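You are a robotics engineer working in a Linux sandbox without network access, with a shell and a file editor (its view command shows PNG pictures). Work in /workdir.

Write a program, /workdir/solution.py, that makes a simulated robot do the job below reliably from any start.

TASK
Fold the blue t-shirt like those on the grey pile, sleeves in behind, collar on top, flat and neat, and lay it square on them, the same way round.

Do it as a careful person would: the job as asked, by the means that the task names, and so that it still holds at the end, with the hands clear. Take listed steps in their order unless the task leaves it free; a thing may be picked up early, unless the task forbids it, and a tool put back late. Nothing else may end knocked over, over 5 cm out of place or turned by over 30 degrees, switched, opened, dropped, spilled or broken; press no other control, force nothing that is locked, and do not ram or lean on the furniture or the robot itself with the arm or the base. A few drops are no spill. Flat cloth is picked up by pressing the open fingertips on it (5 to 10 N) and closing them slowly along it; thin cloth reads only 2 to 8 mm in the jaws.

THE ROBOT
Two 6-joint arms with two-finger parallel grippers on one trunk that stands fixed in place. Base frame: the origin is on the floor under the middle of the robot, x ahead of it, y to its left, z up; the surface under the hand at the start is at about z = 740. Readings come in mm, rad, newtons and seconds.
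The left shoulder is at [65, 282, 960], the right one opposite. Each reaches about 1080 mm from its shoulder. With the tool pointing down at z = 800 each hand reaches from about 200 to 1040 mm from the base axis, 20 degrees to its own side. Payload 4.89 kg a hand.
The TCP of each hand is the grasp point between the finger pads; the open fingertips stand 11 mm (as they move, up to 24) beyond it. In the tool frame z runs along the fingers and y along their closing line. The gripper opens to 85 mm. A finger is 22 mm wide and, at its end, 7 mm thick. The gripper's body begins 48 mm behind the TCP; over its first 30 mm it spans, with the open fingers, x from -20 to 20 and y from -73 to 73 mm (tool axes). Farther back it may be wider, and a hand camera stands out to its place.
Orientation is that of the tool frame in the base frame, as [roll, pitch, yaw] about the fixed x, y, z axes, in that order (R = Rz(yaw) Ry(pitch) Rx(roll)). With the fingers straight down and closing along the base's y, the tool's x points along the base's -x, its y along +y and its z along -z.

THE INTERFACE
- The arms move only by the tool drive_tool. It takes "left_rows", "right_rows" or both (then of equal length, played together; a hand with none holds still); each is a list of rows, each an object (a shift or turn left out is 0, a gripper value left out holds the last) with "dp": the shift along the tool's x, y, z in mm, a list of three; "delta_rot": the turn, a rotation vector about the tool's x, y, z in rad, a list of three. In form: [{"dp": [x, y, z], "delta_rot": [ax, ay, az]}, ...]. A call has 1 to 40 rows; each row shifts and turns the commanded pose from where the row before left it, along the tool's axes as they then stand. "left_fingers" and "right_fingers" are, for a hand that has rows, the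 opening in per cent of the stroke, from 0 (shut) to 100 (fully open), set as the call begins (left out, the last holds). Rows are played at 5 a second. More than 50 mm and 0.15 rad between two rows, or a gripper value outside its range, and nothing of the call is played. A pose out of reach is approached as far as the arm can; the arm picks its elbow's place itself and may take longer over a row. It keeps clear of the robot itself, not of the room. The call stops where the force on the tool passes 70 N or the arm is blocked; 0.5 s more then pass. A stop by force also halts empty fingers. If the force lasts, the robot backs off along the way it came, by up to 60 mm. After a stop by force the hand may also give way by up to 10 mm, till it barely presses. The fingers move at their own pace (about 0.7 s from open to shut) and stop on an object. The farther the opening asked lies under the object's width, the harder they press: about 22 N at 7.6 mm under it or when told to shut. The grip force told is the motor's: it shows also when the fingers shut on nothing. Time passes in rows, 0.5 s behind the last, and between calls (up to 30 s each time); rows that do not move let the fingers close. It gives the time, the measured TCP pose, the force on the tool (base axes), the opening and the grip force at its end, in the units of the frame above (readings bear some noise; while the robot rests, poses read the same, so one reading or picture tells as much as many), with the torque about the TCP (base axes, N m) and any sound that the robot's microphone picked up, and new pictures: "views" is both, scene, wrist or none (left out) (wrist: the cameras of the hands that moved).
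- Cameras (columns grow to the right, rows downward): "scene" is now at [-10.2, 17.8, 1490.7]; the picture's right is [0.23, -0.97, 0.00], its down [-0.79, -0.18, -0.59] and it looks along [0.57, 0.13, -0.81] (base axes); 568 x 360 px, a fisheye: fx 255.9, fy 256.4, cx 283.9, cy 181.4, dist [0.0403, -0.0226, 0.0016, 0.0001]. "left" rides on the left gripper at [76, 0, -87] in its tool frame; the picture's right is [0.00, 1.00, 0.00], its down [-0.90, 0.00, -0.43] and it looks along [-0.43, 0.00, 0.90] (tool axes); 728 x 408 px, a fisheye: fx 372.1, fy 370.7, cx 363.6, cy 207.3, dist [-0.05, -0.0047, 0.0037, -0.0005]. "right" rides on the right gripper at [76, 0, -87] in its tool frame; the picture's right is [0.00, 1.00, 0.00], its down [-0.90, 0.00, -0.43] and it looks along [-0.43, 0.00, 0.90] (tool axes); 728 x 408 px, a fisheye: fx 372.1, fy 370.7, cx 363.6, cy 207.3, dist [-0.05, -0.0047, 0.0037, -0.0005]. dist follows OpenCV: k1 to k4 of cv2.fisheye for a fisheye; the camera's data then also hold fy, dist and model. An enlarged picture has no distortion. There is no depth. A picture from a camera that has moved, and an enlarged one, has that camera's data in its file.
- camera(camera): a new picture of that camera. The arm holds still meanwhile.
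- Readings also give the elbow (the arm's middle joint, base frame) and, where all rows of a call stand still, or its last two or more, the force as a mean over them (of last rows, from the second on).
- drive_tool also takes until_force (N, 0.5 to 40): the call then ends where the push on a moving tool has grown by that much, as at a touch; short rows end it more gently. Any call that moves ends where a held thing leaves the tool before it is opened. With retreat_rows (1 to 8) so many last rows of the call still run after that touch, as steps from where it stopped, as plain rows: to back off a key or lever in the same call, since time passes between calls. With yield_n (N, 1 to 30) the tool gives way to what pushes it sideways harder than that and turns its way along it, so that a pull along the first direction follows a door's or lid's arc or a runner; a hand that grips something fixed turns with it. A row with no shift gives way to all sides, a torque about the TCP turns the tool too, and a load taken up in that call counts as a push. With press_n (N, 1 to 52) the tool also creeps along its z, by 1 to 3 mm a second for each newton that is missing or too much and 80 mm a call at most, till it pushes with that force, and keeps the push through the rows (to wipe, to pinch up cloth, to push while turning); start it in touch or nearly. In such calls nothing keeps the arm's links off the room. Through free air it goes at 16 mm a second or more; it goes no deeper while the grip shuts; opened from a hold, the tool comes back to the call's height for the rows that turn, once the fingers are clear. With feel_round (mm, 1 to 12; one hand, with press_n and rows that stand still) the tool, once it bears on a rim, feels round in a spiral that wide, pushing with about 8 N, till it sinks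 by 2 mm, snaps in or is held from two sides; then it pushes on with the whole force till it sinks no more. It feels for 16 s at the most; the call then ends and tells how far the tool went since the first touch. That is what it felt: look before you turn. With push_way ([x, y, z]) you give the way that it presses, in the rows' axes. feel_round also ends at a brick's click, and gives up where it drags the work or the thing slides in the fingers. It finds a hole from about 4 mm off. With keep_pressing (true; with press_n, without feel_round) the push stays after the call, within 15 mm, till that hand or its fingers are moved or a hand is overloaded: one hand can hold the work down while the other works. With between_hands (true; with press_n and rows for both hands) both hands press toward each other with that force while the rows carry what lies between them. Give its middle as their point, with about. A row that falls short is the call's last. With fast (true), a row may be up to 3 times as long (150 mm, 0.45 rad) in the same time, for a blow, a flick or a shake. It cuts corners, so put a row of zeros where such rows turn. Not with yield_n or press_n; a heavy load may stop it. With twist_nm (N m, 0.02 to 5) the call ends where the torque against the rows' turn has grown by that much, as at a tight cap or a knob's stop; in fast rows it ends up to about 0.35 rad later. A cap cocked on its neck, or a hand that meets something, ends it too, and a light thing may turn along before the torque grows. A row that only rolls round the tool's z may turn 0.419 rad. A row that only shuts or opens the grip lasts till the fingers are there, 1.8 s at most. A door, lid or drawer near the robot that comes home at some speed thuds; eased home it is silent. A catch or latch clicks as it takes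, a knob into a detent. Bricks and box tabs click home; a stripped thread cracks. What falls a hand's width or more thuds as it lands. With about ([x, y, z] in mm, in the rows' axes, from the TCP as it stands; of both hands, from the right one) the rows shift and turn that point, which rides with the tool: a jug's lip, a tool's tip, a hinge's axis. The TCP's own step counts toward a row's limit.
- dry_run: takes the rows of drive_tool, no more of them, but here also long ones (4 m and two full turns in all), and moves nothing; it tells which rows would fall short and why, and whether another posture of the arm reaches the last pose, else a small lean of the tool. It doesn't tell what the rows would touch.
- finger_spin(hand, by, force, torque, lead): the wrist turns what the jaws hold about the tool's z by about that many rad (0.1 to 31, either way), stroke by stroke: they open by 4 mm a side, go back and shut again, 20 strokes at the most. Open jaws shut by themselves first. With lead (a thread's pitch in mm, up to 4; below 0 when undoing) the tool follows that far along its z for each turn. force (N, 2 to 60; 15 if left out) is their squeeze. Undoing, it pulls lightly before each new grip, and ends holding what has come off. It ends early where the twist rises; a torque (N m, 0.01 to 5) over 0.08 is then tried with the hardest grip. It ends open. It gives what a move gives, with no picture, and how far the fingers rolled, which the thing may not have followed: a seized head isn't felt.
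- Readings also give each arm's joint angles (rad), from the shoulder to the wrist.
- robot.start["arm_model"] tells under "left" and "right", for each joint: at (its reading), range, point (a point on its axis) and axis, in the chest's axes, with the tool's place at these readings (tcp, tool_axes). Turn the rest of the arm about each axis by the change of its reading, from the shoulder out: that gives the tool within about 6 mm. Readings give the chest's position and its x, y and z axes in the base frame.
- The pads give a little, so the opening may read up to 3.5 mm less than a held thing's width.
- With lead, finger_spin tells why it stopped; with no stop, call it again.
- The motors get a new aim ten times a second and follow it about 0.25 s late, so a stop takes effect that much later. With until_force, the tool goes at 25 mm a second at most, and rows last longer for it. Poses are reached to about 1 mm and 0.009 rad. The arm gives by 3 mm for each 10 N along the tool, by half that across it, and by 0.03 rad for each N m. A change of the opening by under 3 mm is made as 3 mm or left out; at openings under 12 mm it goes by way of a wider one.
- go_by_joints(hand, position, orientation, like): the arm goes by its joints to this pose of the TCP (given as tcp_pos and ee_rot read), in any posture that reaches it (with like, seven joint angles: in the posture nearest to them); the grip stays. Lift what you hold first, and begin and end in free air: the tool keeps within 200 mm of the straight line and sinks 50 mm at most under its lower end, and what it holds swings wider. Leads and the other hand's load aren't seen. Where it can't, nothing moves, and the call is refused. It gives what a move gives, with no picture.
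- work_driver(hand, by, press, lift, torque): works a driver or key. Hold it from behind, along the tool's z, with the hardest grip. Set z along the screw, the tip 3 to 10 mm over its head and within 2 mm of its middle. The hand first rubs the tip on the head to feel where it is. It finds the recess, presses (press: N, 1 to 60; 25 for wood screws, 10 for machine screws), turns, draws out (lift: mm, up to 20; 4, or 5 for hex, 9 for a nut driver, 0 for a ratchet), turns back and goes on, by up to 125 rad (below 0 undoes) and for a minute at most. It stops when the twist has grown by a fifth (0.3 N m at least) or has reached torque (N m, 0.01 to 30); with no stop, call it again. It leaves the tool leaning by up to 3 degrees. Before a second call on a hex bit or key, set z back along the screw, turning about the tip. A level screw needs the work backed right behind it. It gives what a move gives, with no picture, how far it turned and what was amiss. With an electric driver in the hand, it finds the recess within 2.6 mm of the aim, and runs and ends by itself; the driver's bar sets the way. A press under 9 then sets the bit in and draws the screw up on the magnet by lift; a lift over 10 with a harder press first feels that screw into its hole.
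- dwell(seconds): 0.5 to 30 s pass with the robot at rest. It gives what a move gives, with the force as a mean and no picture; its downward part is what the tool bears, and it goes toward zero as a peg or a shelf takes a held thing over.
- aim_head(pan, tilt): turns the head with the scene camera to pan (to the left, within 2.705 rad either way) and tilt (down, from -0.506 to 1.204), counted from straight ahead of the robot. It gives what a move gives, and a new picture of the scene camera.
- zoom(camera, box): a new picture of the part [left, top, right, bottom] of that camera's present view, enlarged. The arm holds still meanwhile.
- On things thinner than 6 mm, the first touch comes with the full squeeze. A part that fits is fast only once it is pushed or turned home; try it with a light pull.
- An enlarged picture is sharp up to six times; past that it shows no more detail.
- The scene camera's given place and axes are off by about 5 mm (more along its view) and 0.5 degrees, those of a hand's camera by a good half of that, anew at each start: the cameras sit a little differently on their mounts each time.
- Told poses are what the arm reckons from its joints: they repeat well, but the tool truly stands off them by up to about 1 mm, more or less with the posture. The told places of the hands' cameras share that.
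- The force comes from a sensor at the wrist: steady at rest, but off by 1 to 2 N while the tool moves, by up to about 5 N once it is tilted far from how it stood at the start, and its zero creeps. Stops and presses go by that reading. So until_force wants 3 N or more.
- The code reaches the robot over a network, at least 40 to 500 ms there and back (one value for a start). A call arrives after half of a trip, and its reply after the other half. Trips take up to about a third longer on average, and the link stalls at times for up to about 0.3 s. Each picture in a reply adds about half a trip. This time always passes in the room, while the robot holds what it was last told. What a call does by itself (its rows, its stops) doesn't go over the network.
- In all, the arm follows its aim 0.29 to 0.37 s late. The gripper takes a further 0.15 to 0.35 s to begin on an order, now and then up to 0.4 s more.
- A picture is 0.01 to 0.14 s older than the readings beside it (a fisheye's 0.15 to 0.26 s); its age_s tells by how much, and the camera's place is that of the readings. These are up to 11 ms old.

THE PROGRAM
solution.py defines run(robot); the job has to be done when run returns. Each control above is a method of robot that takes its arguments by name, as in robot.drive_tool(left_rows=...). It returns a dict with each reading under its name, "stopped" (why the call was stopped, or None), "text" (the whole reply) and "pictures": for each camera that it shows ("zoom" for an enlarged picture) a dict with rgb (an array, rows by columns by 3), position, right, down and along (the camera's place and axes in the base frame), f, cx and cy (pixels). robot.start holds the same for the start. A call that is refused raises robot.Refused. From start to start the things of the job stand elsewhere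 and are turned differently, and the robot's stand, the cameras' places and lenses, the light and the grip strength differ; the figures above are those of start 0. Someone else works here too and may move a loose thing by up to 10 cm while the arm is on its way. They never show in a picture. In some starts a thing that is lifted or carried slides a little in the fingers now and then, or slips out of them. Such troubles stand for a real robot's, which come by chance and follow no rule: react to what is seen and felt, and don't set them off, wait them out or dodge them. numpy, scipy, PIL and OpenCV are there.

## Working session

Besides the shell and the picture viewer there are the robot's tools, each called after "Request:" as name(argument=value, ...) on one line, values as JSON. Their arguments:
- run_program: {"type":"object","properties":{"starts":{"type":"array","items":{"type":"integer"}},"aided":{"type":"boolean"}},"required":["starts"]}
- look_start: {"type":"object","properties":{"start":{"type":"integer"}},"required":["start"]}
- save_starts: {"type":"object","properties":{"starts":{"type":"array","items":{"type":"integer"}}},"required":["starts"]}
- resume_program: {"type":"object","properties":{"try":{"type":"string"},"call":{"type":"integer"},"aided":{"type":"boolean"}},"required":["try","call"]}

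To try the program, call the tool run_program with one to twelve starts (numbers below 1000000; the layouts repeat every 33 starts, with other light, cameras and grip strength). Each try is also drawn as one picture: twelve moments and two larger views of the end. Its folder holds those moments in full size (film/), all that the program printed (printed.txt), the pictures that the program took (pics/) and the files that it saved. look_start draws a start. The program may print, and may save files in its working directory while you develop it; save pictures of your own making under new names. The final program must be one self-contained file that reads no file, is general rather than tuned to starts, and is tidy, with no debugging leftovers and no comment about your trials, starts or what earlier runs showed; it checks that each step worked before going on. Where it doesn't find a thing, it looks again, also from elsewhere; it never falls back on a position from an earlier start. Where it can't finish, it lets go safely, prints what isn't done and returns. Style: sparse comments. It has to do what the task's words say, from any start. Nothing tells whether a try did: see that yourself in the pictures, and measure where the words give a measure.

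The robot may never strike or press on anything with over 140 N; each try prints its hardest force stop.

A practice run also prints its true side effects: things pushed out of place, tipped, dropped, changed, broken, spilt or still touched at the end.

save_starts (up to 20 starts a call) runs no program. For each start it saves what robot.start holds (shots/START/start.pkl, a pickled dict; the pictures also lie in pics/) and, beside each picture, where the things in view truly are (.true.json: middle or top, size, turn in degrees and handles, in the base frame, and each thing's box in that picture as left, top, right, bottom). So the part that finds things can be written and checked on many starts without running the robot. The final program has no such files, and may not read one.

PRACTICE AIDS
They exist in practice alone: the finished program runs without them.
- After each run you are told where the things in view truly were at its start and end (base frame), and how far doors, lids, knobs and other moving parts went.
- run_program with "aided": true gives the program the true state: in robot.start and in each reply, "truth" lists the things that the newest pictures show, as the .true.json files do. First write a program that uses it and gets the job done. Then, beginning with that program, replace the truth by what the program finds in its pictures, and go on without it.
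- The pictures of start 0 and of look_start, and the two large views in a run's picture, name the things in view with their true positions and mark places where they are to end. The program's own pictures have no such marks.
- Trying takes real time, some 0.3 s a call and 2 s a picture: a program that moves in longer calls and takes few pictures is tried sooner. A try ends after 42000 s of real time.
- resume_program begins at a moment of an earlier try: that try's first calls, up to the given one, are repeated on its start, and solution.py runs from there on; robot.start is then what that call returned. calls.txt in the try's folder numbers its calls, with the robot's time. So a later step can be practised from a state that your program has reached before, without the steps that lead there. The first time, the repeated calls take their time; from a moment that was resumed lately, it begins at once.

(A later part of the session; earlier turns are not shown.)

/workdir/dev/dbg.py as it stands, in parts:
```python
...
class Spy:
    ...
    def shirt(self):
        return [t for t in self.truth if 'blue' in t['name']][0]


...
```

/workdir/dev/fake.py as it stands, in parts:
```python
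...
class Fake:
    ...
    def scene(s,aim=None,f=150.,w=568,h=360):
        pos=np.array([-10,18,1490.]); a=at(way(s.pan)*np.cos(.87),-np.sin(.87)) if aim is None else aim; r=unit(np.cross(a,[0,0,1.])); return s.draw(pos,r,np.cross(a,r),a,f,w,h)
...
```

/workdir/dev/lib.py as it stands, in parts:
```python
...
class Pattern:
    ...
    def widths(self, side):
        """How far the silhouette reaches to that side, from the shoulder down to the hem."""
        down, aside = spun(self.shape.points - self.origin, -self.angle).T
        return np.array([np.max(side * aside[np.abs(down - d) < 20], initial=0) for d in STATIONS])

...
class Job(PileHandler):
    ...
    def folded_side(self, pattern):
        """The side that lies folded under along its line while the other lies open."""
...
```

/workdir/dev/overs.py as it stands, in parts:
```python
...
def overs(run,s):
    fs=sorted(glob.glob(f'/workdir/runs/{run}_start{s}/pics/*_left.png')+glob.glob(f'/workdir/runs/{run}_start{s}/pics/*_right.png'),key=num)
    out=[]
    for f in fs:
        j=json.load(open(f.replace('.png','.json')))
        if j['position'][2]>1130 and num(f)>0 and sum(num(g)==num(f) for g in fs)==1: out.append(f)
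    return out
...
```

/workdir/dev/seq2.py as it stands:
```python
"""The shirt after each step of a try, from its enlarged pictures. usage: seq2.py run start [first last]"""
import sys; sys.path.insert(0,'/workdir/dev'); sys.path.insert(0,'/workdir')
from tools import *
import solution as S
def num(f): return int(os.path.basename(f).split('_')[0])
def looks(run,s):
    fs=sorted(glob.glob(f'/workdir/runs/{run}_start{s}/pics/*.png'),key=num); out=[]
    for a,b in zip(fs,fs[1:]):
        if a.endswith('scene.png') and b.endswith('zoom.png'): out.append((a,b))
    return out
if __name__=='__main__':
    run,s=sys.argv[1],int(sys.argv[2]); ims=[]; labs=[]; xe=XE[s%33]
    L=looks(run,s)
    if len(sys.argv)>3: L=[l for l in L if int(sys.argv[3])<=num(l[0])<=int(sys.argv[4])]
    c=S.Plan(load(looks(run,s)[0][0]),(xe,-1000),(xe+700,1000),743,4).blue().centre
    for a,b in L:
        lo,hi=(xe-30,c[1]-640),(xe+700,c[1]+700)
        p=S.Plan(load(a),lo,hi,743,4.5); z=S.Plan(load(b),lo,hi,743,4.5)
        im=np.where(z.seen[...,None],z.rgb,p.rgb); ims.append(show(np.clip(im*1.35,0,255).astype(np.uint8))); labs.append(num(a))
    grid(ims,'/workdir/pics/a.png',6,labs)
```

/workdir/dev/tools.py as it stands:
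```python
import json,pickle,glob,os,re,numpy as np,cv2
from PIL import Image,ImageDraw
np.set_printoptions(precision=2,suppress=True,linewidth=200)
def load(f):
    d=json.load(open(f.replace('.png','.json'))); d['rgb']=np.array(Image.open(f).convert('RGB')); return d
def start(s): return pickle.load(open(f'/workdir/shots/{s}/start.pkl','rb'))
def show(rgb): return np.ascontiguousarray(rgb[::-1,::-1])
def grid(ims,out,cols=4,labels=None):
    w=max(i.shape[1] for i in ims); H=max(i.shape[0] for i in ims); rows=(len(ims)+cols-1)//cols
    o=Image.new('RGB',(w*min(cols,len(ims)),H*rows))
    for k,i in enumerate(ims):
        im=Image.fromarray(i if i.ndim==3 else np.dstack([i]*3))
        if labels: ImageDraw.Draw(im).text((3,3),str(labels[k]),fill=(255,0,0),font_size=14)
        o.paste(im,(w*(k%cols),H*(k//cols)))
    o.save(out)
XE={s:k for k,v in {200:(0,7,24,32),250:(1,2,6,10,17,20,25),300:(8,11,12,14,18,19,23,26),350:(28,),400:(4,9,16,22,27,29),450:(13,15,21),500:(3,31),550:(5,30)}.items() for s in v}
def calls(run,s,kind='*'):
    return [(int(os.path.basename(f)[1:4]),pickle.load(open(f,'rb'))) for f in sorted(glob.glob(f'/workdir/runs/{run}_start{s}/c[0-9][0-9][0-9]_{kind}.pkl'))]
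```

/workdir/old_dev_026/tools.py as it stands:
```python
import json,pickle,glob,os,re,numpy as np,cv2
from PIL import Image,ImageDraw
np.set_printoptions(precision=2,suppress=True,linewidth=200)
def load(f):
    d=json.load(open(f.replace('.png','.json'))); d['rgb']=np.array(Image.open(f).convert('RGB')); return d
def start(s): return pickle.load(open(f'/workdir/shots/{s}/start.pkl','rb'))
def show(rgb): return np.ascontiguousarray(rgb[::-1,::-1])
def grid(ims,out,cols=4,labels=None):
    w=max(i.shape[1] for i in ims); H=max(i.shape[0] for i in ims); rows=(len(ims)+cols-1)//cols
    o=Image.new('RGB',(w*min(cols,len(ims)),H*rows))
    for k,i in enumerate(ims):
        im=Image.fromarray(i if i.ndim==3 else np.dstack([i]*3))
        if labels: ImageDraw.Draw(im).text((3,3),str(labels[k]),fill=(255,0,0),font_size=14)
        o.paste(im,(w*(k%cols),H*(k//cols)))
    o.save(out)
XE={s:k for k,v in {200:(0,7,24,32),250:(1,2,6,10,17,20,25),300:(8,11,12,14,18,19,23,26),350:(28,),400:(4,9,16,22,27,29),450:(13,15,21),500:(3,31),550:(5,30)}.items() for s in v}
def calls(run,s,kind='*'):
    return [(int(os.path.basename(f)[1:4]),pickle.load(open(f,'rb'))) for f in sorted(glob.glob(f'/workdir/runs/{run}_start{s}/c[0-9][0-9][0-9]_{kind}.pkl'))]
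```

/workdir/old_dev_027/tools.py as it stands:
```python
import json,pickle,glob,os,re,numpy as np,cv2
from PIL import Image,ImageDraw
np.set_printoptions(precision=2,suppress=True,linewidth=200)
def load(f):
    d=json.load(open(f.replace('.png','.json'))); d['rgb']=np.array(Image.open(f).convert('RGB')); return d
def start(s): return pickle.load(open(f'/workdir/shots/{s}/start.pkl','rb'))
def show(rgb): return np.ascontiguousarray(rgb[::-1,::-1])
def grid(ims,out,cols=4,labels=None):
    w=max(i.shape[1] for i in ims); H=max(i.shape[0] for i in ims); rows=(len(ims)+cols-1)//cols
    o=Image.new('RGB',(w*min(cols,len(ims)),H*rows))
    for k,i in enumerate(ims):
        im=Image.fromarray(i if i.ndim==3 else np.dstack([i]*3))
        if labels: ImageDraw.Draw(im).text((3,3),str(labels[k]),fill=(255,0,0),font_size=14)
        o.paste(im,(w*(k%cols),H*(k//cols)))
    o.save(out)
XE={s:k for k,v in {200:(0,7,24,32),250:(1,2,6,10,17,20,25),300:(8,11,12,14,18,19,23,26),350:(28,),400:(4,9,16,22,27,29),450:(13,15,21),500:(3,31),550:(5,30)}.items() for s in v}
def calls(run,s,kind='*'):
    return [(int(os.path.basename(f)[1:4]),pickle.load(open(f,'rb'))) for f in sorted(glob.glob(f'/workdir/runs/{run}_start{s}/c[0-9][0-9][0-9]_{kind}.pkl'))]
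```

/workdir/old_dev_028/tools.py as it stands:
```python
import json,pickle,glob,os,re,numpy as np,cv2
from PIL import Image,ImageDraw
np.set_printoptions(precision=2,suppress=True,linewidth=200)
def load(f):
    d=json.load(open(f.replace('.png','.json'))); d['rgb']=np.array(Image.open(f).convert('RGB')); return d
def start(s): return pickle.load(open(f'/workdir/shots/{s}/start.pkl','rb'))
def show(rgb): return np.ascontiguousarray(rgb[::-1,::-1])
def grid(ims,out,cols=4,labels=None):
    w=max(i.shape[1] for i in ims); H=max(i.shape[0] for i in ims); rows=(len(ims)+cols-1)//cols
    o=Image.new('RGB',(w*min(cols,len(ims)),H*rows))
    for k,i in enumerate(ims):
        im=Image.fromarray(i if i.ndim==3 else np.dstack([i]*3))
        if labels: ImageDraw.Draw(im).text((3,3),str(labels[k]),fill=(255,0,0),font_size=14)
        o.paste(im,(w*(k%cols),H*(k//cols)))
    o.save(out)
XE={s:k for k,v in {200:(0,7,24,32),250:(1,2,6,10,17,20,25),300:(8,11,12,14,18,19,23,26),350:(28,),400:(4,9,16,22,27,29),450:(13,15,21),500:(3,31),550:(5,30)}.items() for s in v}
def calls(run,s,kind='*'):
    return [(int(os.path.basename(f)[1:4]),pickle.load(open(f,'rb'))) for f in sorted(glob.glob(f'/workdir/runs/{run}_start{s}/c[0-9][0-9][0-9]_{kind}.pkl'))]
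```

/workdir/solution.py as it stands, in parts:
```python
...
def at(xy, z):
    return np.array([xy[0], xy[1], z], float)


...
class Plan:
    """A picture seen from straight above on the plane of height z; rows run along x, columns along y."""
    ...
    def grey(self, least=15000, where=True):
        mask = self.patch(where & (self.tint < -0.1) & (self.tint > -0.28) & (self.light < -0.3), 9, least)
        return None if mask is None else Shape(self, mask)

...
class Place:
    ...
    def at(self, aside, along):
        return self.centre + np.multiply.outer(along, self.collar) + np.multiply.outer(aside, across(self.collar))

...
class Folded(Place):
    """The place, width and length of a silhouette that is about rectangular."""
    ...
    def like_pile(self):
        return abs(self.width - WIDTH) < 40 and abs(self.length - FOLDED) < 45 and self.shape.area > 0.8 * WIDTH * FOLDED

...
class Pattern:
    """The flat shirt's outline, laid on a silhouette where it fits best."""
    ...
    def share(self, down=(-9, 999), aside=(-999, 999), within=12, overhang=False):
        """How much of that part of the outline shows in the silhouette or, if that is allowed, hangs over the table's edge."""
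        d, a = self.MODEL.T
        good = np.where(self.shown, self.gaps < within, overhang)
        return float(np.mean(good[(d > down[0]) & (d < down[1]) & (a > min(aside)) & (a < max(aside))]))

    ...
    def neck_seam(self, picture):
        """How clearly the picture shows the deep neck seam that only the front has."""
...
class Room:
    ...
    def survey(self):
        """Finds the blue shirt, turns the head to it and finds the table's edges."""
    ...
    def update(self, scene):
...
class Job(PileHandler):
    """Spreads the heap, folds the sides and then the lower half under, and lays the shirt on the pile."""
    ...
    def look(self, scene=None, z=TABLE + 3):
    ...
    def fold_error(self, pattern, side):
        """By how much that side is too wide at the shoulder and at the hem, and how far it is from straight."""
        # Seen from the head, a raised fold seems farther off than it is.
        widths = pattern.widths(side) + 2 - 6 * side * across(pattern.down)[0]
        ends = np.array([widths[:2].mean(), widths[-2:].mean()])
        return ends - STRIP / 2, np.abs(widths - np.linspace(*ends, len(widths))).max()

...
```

View /workdir/pics/b.png

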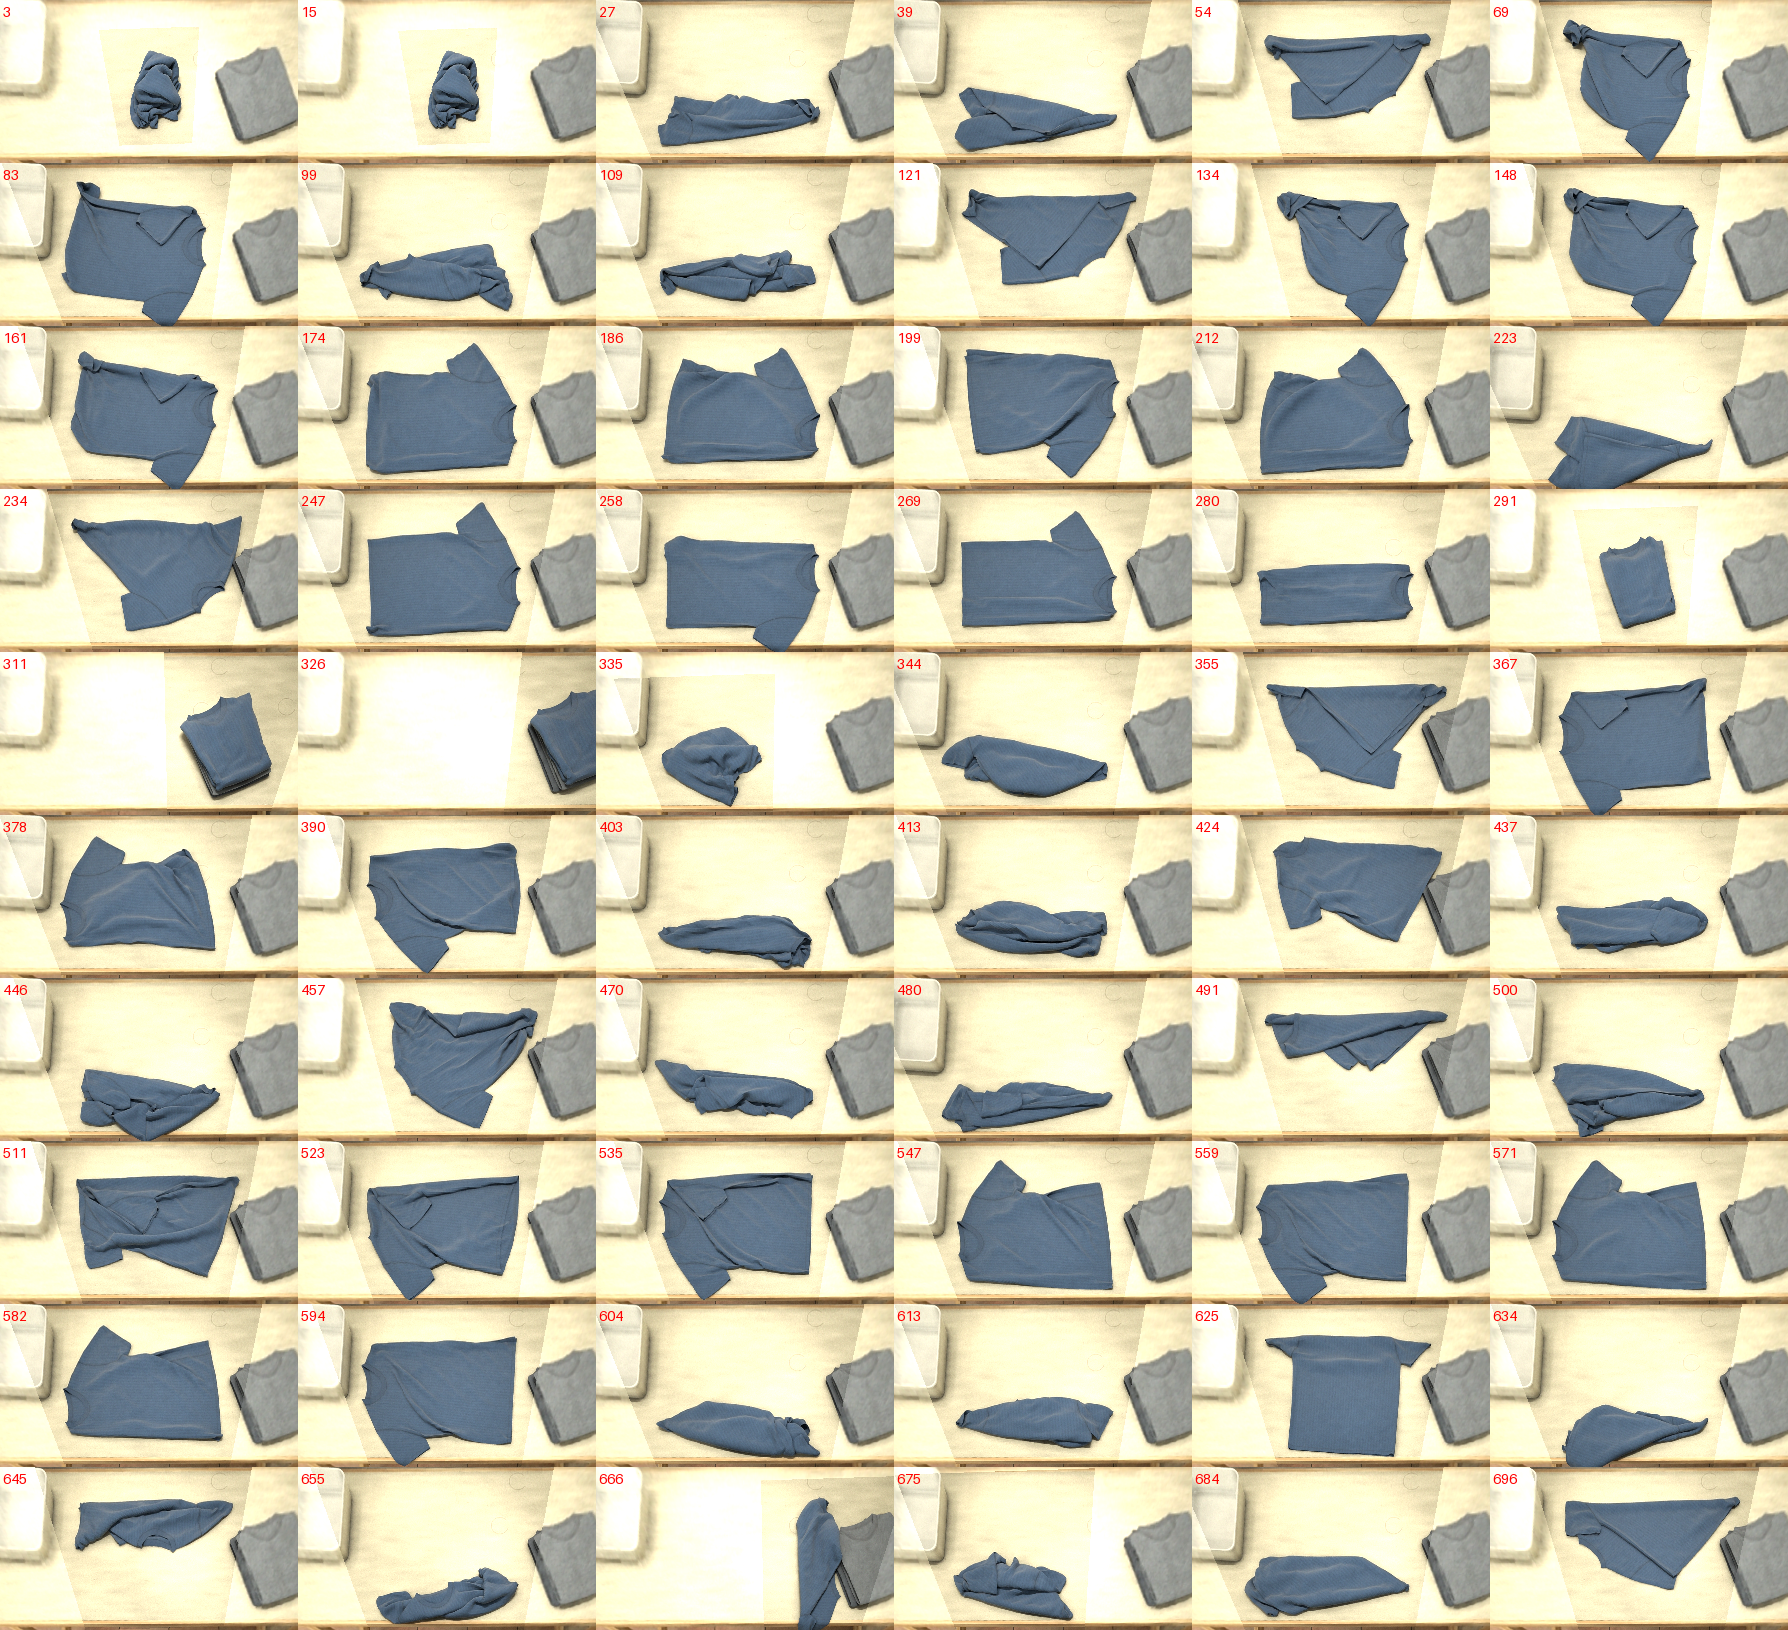

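View /workdir/pics/a.png

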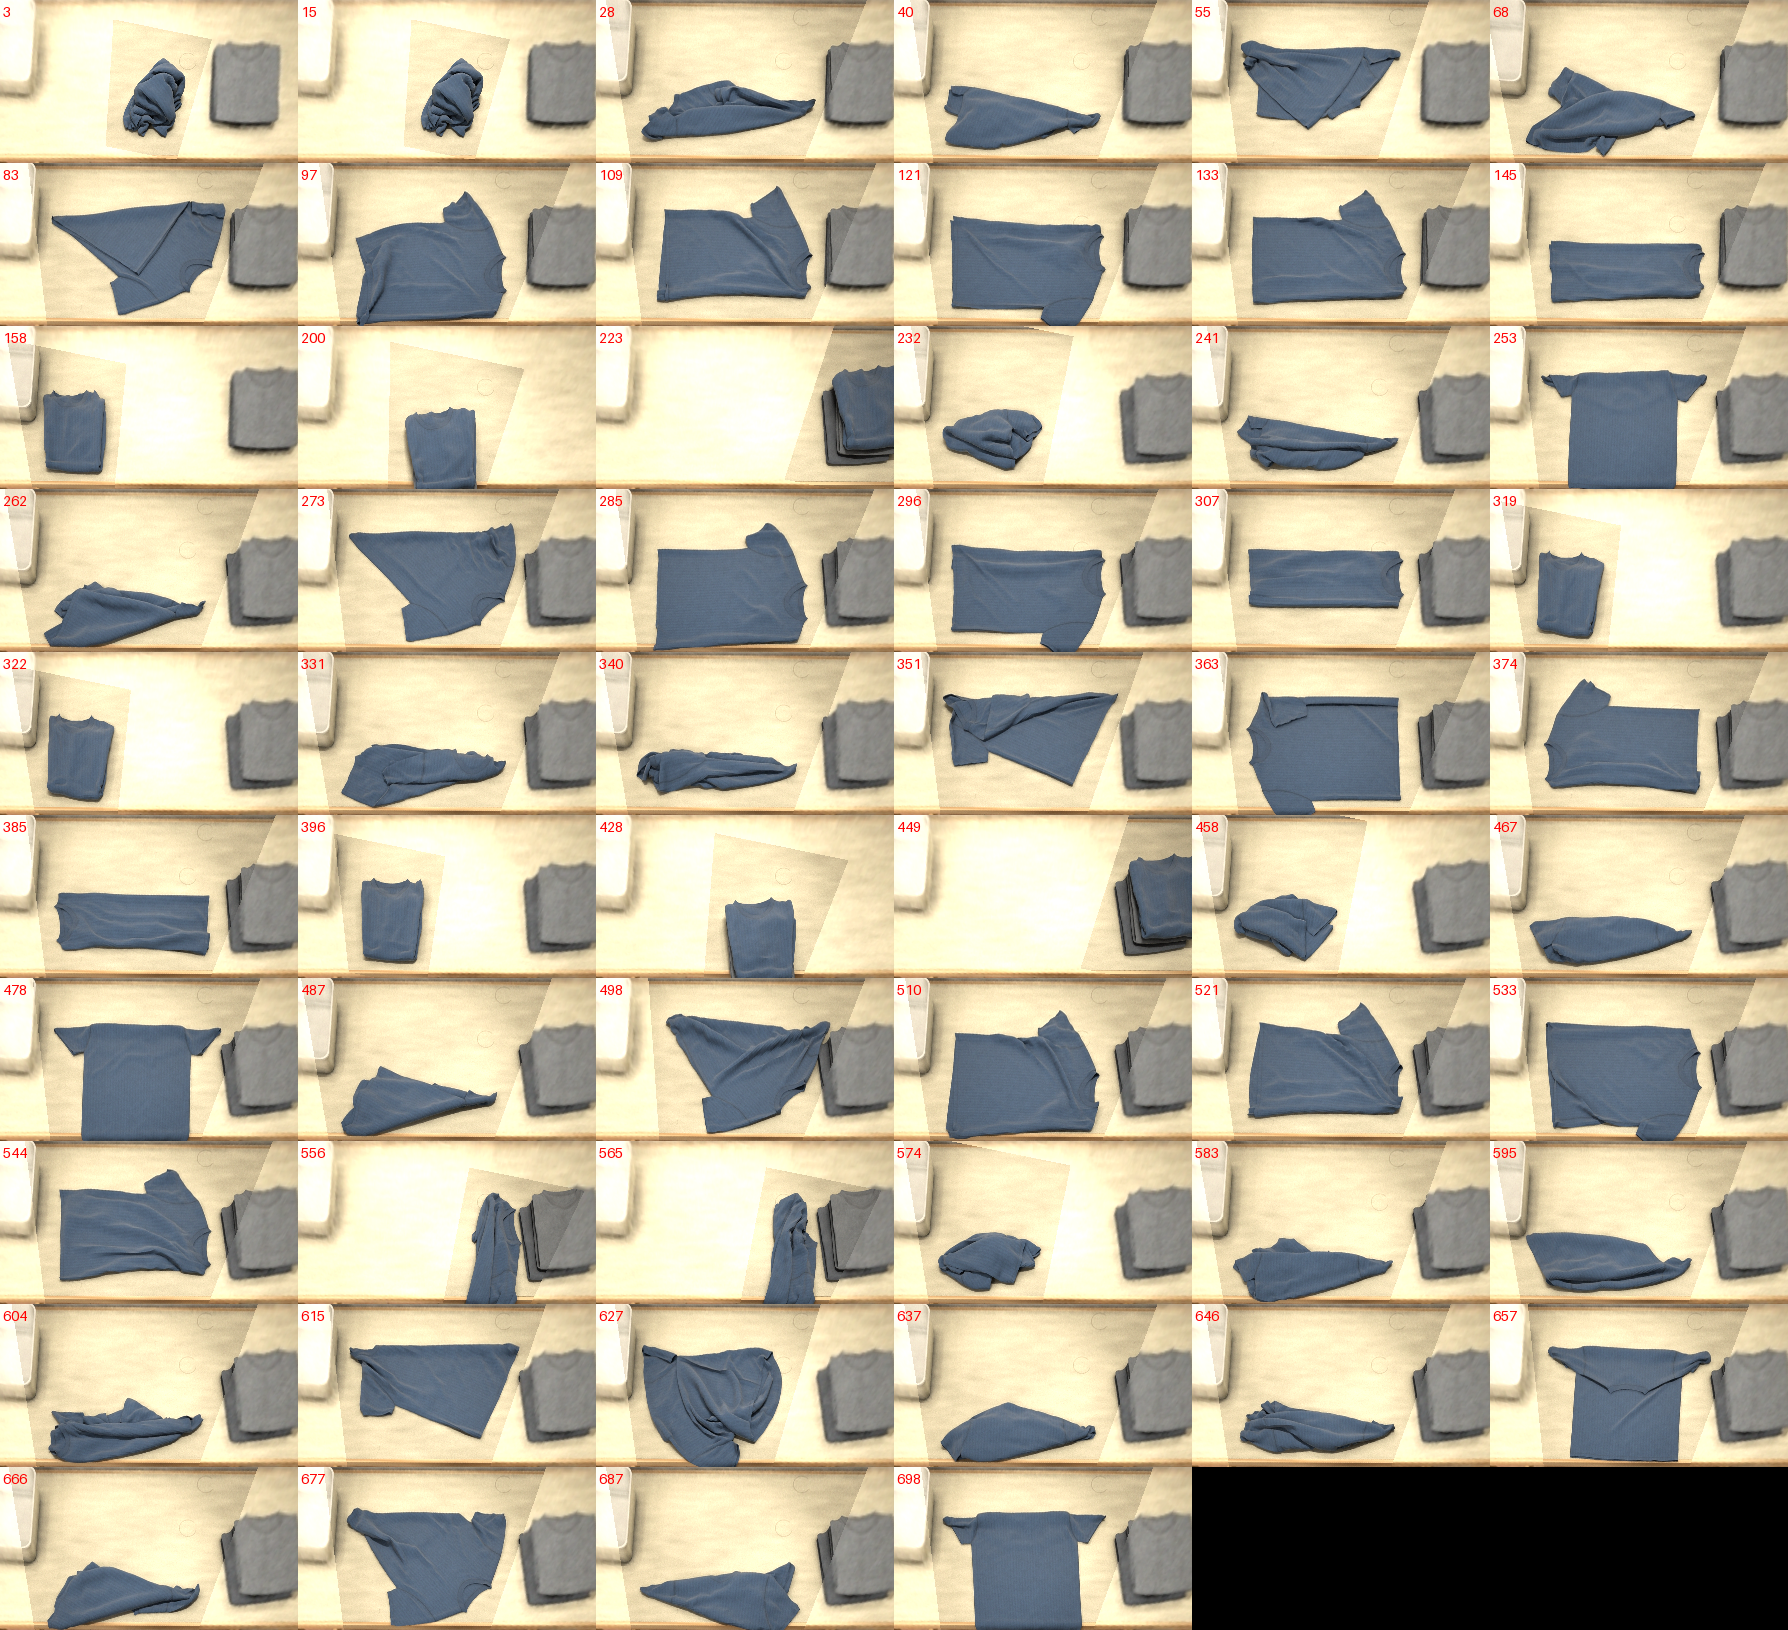

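```bash
cd /workdir && cat > dev/replay.py <<'EOF'
"""Decisions on the saved pictures of a try. usage: replay.py run start [first last]"""
import sys,copy; sys.path.insert(0,'/workdir/dev'); sys.path.insert(0,'/workdir')
from tools import *
import solution as S
from seq2 import looks,num
from overs import overs
class Stop(Exception): pass
class R:
    class Refused(Exception): pass
    def __init__(s,run,n):
        s.start=start(n%33); s.dir=f'/workdir/runs/{run}_start{n}/pics/'; s.q=[]
    def aim_head(s,**k): return dict(pictures=dict(scene=load(s.q.pop(0))))
    def zoom(s,**k): return dict(pictures=dict(zoom=load(s.q.pop(0) if len(s.q)>1 else s.q[0])))
def job(run,n):
    r=R(run,n); j=S.Job(r); j.body.now={h:j.PARKED[h].copy() for h in S.HANDS}
    r.q=sorted(glob.glob(r.dir+'*scene.png'),key=num)[1:]; j.room.update(j.room.survey()); j.piles=[]
    for f in overs(run,n):
        p=load(f); pos=np.array(p['position']); al=np.array(p['along']); c=(pos+al*(779-pos[2])/al[2])[:2]
        g=S.Plan(p,c-330,c+330,S.PILE_TOP-7).grey()
        if g is not None:
            pl=S.Folded(g,j.home and j.home.collar)
            if pl.like_pile():
                j.home=j.home or pl; j.piles.append((num(f),pl))
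    j.room.pile=j.home
    def pinch(spots,grip,shape,opening=42.): j.spots=spots; j.grip=grip; raise Stop()
    j.pinch=pinch; j.go=lambda *a,**k:None
    return j
def goto(j,a,b,z=S.TABLE+3):
    r=j.robot; j.room.pile=([p for k,p in j.piles if k<num(a)] or [j.home])[-1]
    nxt=r.dir+'%03d_zoom.png'%(num(b)+1); r.q=[b]+[nxt]*os.path.exists(nxt); j.look(load(a),z); return os.path.exists(nxt)
def parts(p,side,hem=32):
    return [p.share(d,np.multiply(a,side),w,True) for d,a,w in (((0,62),(70,185),16),((680,999),(90,235),hem),((400,660),(230,270),22))]
if __name__=='__main__':
    run,n=sys.argv[1],int(sys.argv[2]); j=job(run,n); L=looks(run,n)
    if len(sys.argv)>3: L=[l for l in L if int(sys.argv[3])<=num(l[0])<=int(sys.argv[4])]
    for a,b in L:
        z=goto(j,a,b); p=S.Pattern(j.shirt,j.room.near)
        if not z: continue
        seam=p.neck_seam(load(j.robot.q[0])); far=1 if p.at(345,200)[0]>p.at(345,-200)[0] else -1
        print(num(a),'q %.2f area %.0f seam %.2f'%(p.quality,j.shirt.area/1e3,seam),'| far',np.array(parts(p,far)),'%.2f'%p.share(aside=(75*far,400*far)),'near',np.array(parts(p,-far)),'%.2f'%p.share(aside=(-75*far,-400*far)),'| err',*[np.r_[j.fold_error(p,s)].round() for s in (far,-far)])
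EOF
time python dev/replay.py 028 107; python dev/replay.py 028 115
```

```text
93 q 0.29 area 146 seam 0.25 | far [0.86 0.48 1.  ] 0.42 near [0.43 1.   1.  ] 0.00 | err [ 86. 114.  20.] [ -85. -121.   27.]
108 q 0.35 area 177 seam 0.28 | far [0.71 1.   0.73] 0.35 near [0.95 1.   1.  ] 0.10 | err [ 120. -130.  211.] [ 194. -124.  128.]
118 q 0.36 area 179 seam 0.49 | far [0.76 1.   0.52] 0.31 near [1. 1. 1.] 0.10 | err [ 110. -130.  188.] [ 198. -124.  125.]
131 q 0.36 area 266 seam 0.48 | far [1.   0.   0.16] 0.31 near [0.43 0.71 1.  ] 0.00 | err [163.  54. 108.] [60. 32. 12.]
144 q 0.39 area 258 seam 2.08 | far [1.   0.24 0.82] 0.22 near [0.52 0.79 1.  ] 0.13 | err [114. 139.  50.] [28. 56.  5.]
157 q 0.41 area 276 seam 2.22 | far [0.24 0.44 0.  ] 0.06 near [1.   0.42 0.  ] 0.45 | err [23. -3.  5.] [192. 191.  56.]
170 q 0.36 area 269 seam 1.75 | far [1.   0.12 0.75] 0.21 near [0.76 0.96 0.  ] 0.09 | err [121. 114.  84.] [55. 83. 14.]
183 q 0.50 area 275 seam 2.13 | far [0.81 0.56 0.  ] 0.14 near [1.   0.21 0.18] 0.49 | err [28. 18. 12.] [192. 156.  55.]
308 q 0.31 area 224 seam 1.09 | far [0.24 0.   0.  ] 0.01 near [0.67 0.   0.18] 0.33 | err [-42. -50.   9.] [186. 104.  73.]
321 q 0.52 area 272 seam 1.29 | far [1.   0.17 0.25] 0.60 near [0.48 0.64 1.  ] 0.04 | err [178. 112.  79.] [73. -2. 10.]
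333 q 0.43 area 271 seam 1.95 | far [0.19 0.38 0.  ] 0.04 near [1. 1. 1.] 0.58 | err [60.  1.  7.] [192. 128. 297.]
344 q 0.53 area 229 seam 2.11 | far [1.   0.79 0.48] 0.67 near [0.19 0.6  1.  ] 0.00 | err [182. 146.  65.] [ -4. -69.   9.]
356 q 0.49 area 271 seam 2.01 | far [0.9  0.38 0.  ] 0.11 near [1.   0.52 0.68] 0.46 | err [52. -1.  3.] [186. 150.  53.]
368 q 0.51 area 277 seam 1.56 | far [0.95 0.   0.59] 0.59 near [0.67 0.64 0.93] 0.06 | err [173. 128.  56.] [61. 49.  2.]
380 q 0.46 area 287 seam 2.25 | far [0.43 0.71 0.  ] 0.09 near [0.95 1.   1.  ] 0.75 | err [60. 40.  9.] [180. 134. 287.]
391 q 0.57 area 242 seam 2.13 | far [1.   1.   0.66] 0.69 near [0.43 0.44 1.  ] 0.02 | err [175. 146.  61.] [  0. -42.   7.]
565 q 0.46 area 218 seam 1.19 | far [0.71 0.   0.  ] 0.04 near [1.   0.   0.98] 0.79 | err [ 130. -131.  121.] [192. 118.  80.]
600 q 0.40 area 180 seam 0.93 | far [0.67 0.   0.  ] 0.10 near [1. 0. 0.] 0.36 | err [ 106. -131.  122.] [189.  23. 146.]
612 q 0.36 area 140 seam 2.11 | far [1.   0.44 0.  ] 0.11 near [1. 0. 0.] 0.14 | err [47. 60. 12.] [ 122. -121.   98.]
624 q 0.38 area 160 seam 2.29 | far [1.   0.44 0.  ] 0.12 near [1. 0. 0.] 0.18 | err [55. 62. 21.] [ 152. -121.  100.]
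636 q 0.55 area 290 seam 2.44 | far [0.9  0.84 0.  ] 0.11 near [1. 1. 1.] 0.70 | err [52. 67.  7.] [191. 125. 296.]
647 q 0.68 area 251 seam 1.84 | far [1. 1. 1.] 0.99 near [0.48 0.79 1.  ] 0.07 | err [175. 119.  70.] [ 2. -3.  4.]
54 q 0.47 area 185 seam 0.25 | far [1. 0. 0.] 0.24 near [1.   0.   0.11] 0.58 | err [ 183. -130.  142.] [ 189. -124.  229.]
69 q 0.46 area 206 seam 2.01 | far [0.95 0.   0.2 ] 0.12 near [1. 0. 0.] 0.35 | err [  54. -133.  222.] [ 182. -121.  236.]
83 q 0.44 area 270 seam 2.16 | far [0.9 0.  0. ] 0.09 near [1.   0.   0.18] 0.37 | err [ 58. -66. 208.] [179.  56. 276.]
121 q 0.58 area 212 seam 0.28 | far [1. 0. 0.] 0.27 near [1. 0. 0.] 0.51 | err [ 173. -130.  118.] [184.   4. 177.]
134 q 0.45 area 207 seam 1.80 | far [0.95 0.   0.  ] 0.10 near [1. 0. 0.] 0.33 | err [ 53. -38. 109.] [ 188. -121.  240.]
148 q 0.46 area 236 seam 1.95 | far [0.81 0.   0.18] 0.07 near [1. 0. 0.] 0.37 | err [ 45. -22. 112.] [ 186. -121.  259.]
161 q 0.43 area 256 seam 1.90 | far [0.38 0.   0.16] 0.05 near [1. 0. 0.] 0.36 | err [20. 13. 92.] [184.  54. 281.]
174 q 0.67 area 292 seam 2.21 | far [1.   0.38 0.7 ] 0.68 near [1.   0.88 1.  ] 0.17 | err [175. 135.  75.] [70. 58.  3.]
186 q 0.58 area 274 seam 1.69 | far [1.   0.79 0.27] 0.61 near [0.38 0.6  1.  ] 0.06 | err [176. 173.  76.] [ 2. 27.  4.]
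199 q 0.54 area 286 seam 1.74 | far [0.95 0.58 0.  ] 0.17 near [1.   0.16 0.09] 0.51 | err [48. 21.  9.] [190. 141.  73.]
212 q 0.60 area 283 seam 1.75 | far [1.   0.42 0.11] 0.56 near [0.86 1.   1.  ] 0.12 | err [174. 124.  79.] [60. 16.  5.]
234 q 0.61 area 241 seam 2.27 | far [1. 0. 0.] 0.10 near [1.   0.36 1.  ] 0.88 | err [ 136. -131.  144.] [199. 122.  64.]
247 q 0.64 area 302 seam 2.28 | far [1. 1. 1.] 0.97 near [1.   0.92 1.  ] 0.14 | err [190. 108.  74.] [85. 74.  6.]
258 q 0.52 area 266 seam 2.18 | far [0.52 0.46 0.  ] 0.08 near [1. 1. 1.] 0.81 | err [ 8. 31. 10.] [176. 127. 283.]
269 q 0.70 area 261 seam 2.06 | far [1. 1. 1.] 0.97 near [0.43 0.72 1.  ] 0.09 | err [174. 115.  84.] [6. 8. 4.]
355 q 0.64 area 226 seam 0.33 | far [1. 0. 0.] 0.25 near [1.   0.   0.73] 0.72 | err [ 180. -131.   95.] [186. 152.  77.]
367 q 0.47 area 291 seam 2.35 | far [1.   0.76 0.27] 0.14 near [1.   0.96 0.84] 0.46 | err [ 68. 106.  20.] [181. 103. 284.]
378 q 0.56 area 255 seam 1.76 | far [1.   0.28 0.43] 0.65 near [0.38 0.62 1.  ] 0.09 | err [181. 110.  78.] [ 4. 20. 22.]
390 q 0.53 area 271 seam 1.79 | far [1.  0.2 0. ] 0.13 near [1.   0.46 0.45] 0.50 | err [ 72. -22.  13.] [193. 132. 299.]
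424 q 0.28 area 244 seam 0.79 | far [0.   0.56 0.  ] 0.00 near [1.   1.   0.14] 0.52 | err [-108.   23.   16.] [186. 166.  82.]
457 q 0.39 area 232 seam 0.30 | far [0.19 0.   0.  ] 0.00 near [1.   0.33 0.11] 0.53 | err [  95. -132.  140.] [194.  39.  87.]
511 q 0.36 area 251 seam 0.53 | far [0. 1. 0.] 0.00 near [0.95 1.   1.  ] 0.88 | err [-107.   82.   12.] [192. 126.  95.]
523 q 0.41 area 268 seam 0.64 | far [0.48 0.56 0.  ] 0.07 near [1.   0.25 0.45] 0.44 | err [18. 16.  4.] [192. 123. 292.]
535 q 0.55 area 291 seam 1.84 | far [1.  0.6 0. ] 0.17 near [1.   0.88 0.43] 0.52 | err [49. 31. 10.] [190. 166. 299.]
547 q 0.49 area 298 seam 1.31 | far [1.   0.8  0.18] 0.59 near [0.   0.92 1.  ] 0.00 | err [180. 178.  76.] [52. 44.  5.]
559 q 0.51 area 293 seam 1.58 | far [0.95 0.84 0.  ] 0.20 near [1.   1.   0.43] 0.42 | err [49. 60. 17.] [185. 166. 296.]
571 q 0.61 area 299 seam 2.11 | far [1.   0.68 0.43] 0.55 near [0.9 1.  1. ] 0.18 | err [170. 164.  76.] [60. 65.  5.]
582 q 0.56 area 272 seam 1.18 | far [1.  1.  0.3] 0.66 near [0.43 0.67 1.  ] 0.03 | err [171. 174.  73.] [8. 8. 6.]
594 q 0.54 area 300 seam 2.20 | far [1.   0.92 0.  ] 0.21 near [1.   1.   0.52] 0.45 | err [59. 64. 12.] [187. 155. 296.]
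real	0m10.554s
user	0m10.531s
sys	0m0.151s
```

```bash
cd /workdir && python dev/seq2.py 028 100
```

```text
(no output)
```

View /workdir/pics/a.png

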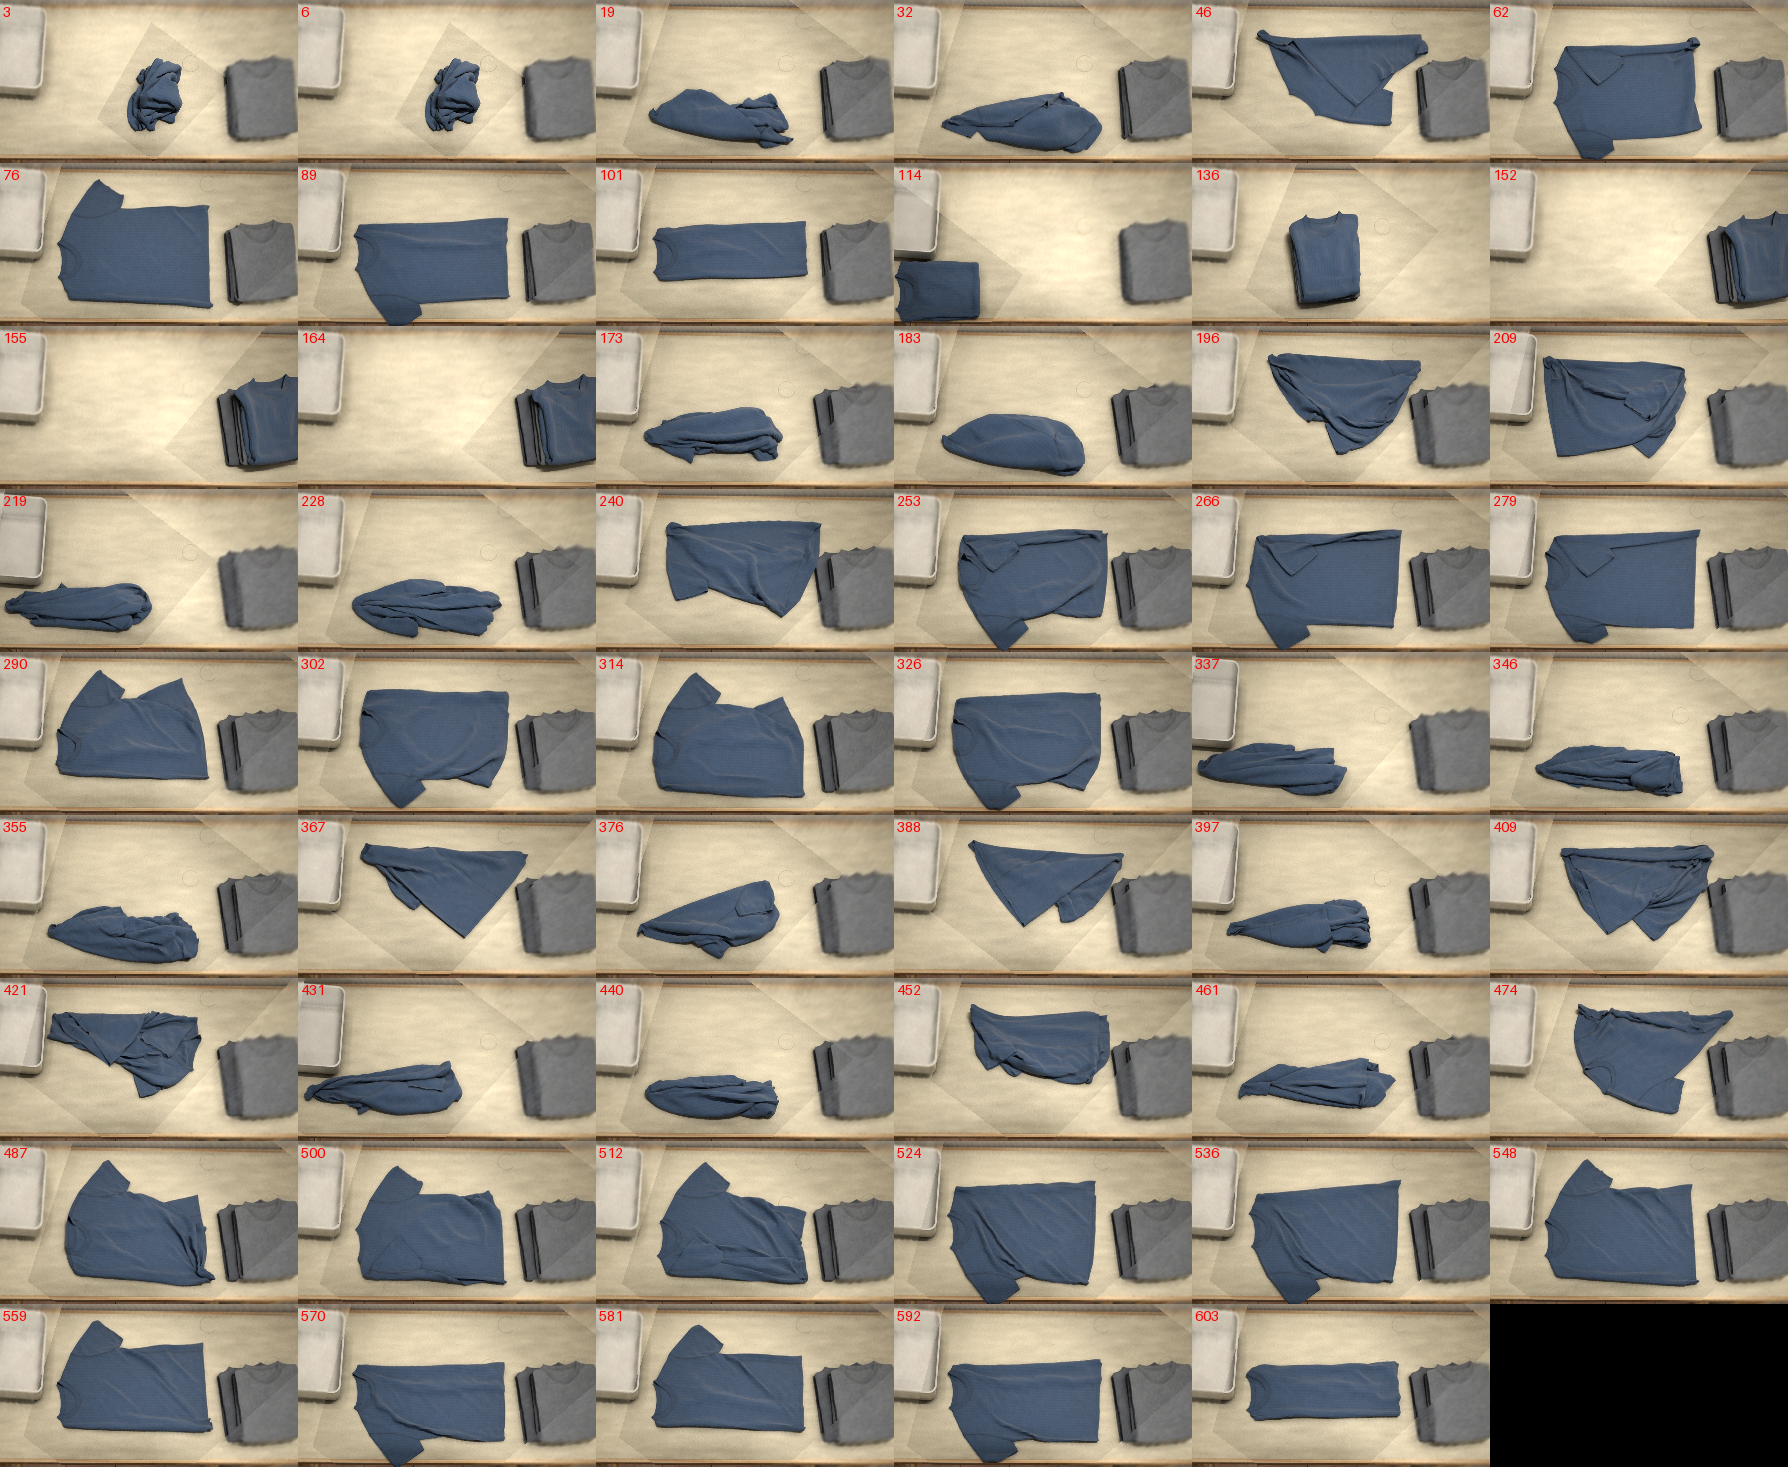

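```bash
cd /workdir && cat > dev/stats.py <<'EOF'
import sys; sys.path.insert(0,'/workdir/dev'); sys.path.insert(0,'/workdir')
from replay import *
out={}
for d in sorted(glob.glob('/workdir/runs/02[5-8]_start*'))[int(sys.argv[1])::2]:
    run,n=os.path.basename(d).split('_start'); n=int(n)
    try: j=job(run,n)
    except Exception as e: print(d,e); continue
    rows=[]
    for a,b in looks(run,n):
        try: z=goto(j,a,b); p=S.Pattern(j.shirt,j.room.near)
        except Exception as e: continue
        row=dict(k=num(a),q=p.quality,area=j.shirt.area,z=z,a=a,b=b)
        if z:
            row['seam']=p.neck_seam(load(j.robot.q[0])); far=1 if p.at(345,200)[0]>p.at(345,-200)[0] else -1
            row['parts']=[parts(p,s) for s in (far,-far)]; row['first']=j.folded_side(p); row['far']=far
            row['widths']=[p.widths(s) for s in (far,-far)]; row['err']=[np.r_[j.fold_error(p,s)] for s in (far,-far)]
        f=S.Folded(j.shirt); row['size']=(f.width,f.length,j.shirt.area/f.width/f.length)
        rows.append(row)
    out[(run,n)]=rows
pickle.dump(out,open(f'/tmp/stats{sys.argv[1]}.pkl','wb'))
EOF
python dev/stats.py 0 & python dev/stats.py 1; wait
cat > dev/stats2.py <<'EOF'
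import pickle,numpy as np
D={**pickle.load(open('/tmp/stats0.pkl','rb')),**pickle.load(open('/tmp/stats1.pkl','rb'))}
def sym(r):
    w,l,fill=r['size']
    if fill>0.88 and 200<w<340 and l>600: return 'S'
    if fill>0.88 and 200<w<340 and 320<l<420: return 'P'
    if not r['z']: return '.' if r['area']<150e3 else ','
    if r['seam']<0.95: return 'b'
    if r['first']: return '1'
    P=np.array(r['parts'])
    if (P>0.7).all(1).any(): return 'o'
    if (P[:,:2]>0.7).all(1)[np.argmax([w[3:].mean() for w in r['widths']])]: return 'm'
    return 'f'
if __name__=='__main__':
    for k in sorted(D): print(k[0],'%3d'%k[1],''.join(map(sym,D[k])))
EOF
python dev/stats2.py
```

```text
025  36 ....bboo1,..S.bbPP
025  40 .....,.S.bo1SPPPPP
025  43 ....bmo1SPPPP
025  44 ....bfo..f..,.booSP
025  48 ....bfooSPP..SmooS
025  50 ....b....,..fmooSPP
025  52 ...P,...b,..bmooS.
025  54 .....,...fo..,....,
025  55 ....booSPP
025  57 ....,.ffooSPP
025  60 ......,.fomooS..,.
025  64 ....fooS
026   0 ...S.S......bffo,
026   1 ....fooSPSbS....
026   2 ....bfmooSPPP
026   8 ....bfoSbo1SPPP
026   9 ....fobS....fo1..
026  12 ....b..S...bbo1SP
026  16 ....bb..fmo1SPPP
026  19 ....,.......foo1S
026  22 ....bfo1SPPP
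026  23 ....bfo1SPPP
026  30 ....b....Soo1SPP
026  31 ......,,.,,.SS.b,
027  67 ...Sfomo1SPPP..,..booS1SPPP
027  69 ....bmooSPPP..bboSP.P
027  70 ....bmo1SPPP..,.,.bo1SPPP
027  71 ....,.fo1SP.PP.,,.ffo1SP.P
027  72 ....bfo1SPPPPP...Sooo1SPPP
027  79 PP.SbfffooSPPP..,.,.bffoooo,..,
027  84 .......b...b,..S.bo1SPPP
027  91 ...SbmoSffo,.S.SS..booSPPP
027  94 ....bfffoo1,..SS...,...bo1SPPP
027  96 ....bffooSPPP.fo1SP.P..ff
027  97 .P..fff,..bbbb,,.SS.ofo1SP.P
027  98 ...Sbffoo1SPPPP..foo1SPPP
028 100 ....bfo1SPPPPP..b,..bfbofffm...SP,.S,..S.fbboffooSS1S
028 103 ....bomofofS.fo1SPPP..Sbo1SPPP
028 104 ....bPfooo1SP.P..,.fo1SPP..So1SP.P..,.fomoo......bb..,.f.,
028 106 ....boS1SPPP
028 107 ......Sbbbbffff..,.,....S.SfoSffomP.,.,..S..,.S.S.f..bffo1SPP
028 112 ....bfo1SPPP
028 115 ....bff..bfffomfo.foo1SPPP..boff..b..b...Sbbmmmomm..,....P.,
028 119 ....Sboo1SPPP
028 122 ....b..fo1SPPP
028 127 ....bm..bbo1SPPP
028 129 ....b.foofo1S
028 130 ....fo1SPP..bf,..S..fo1SP.P
```

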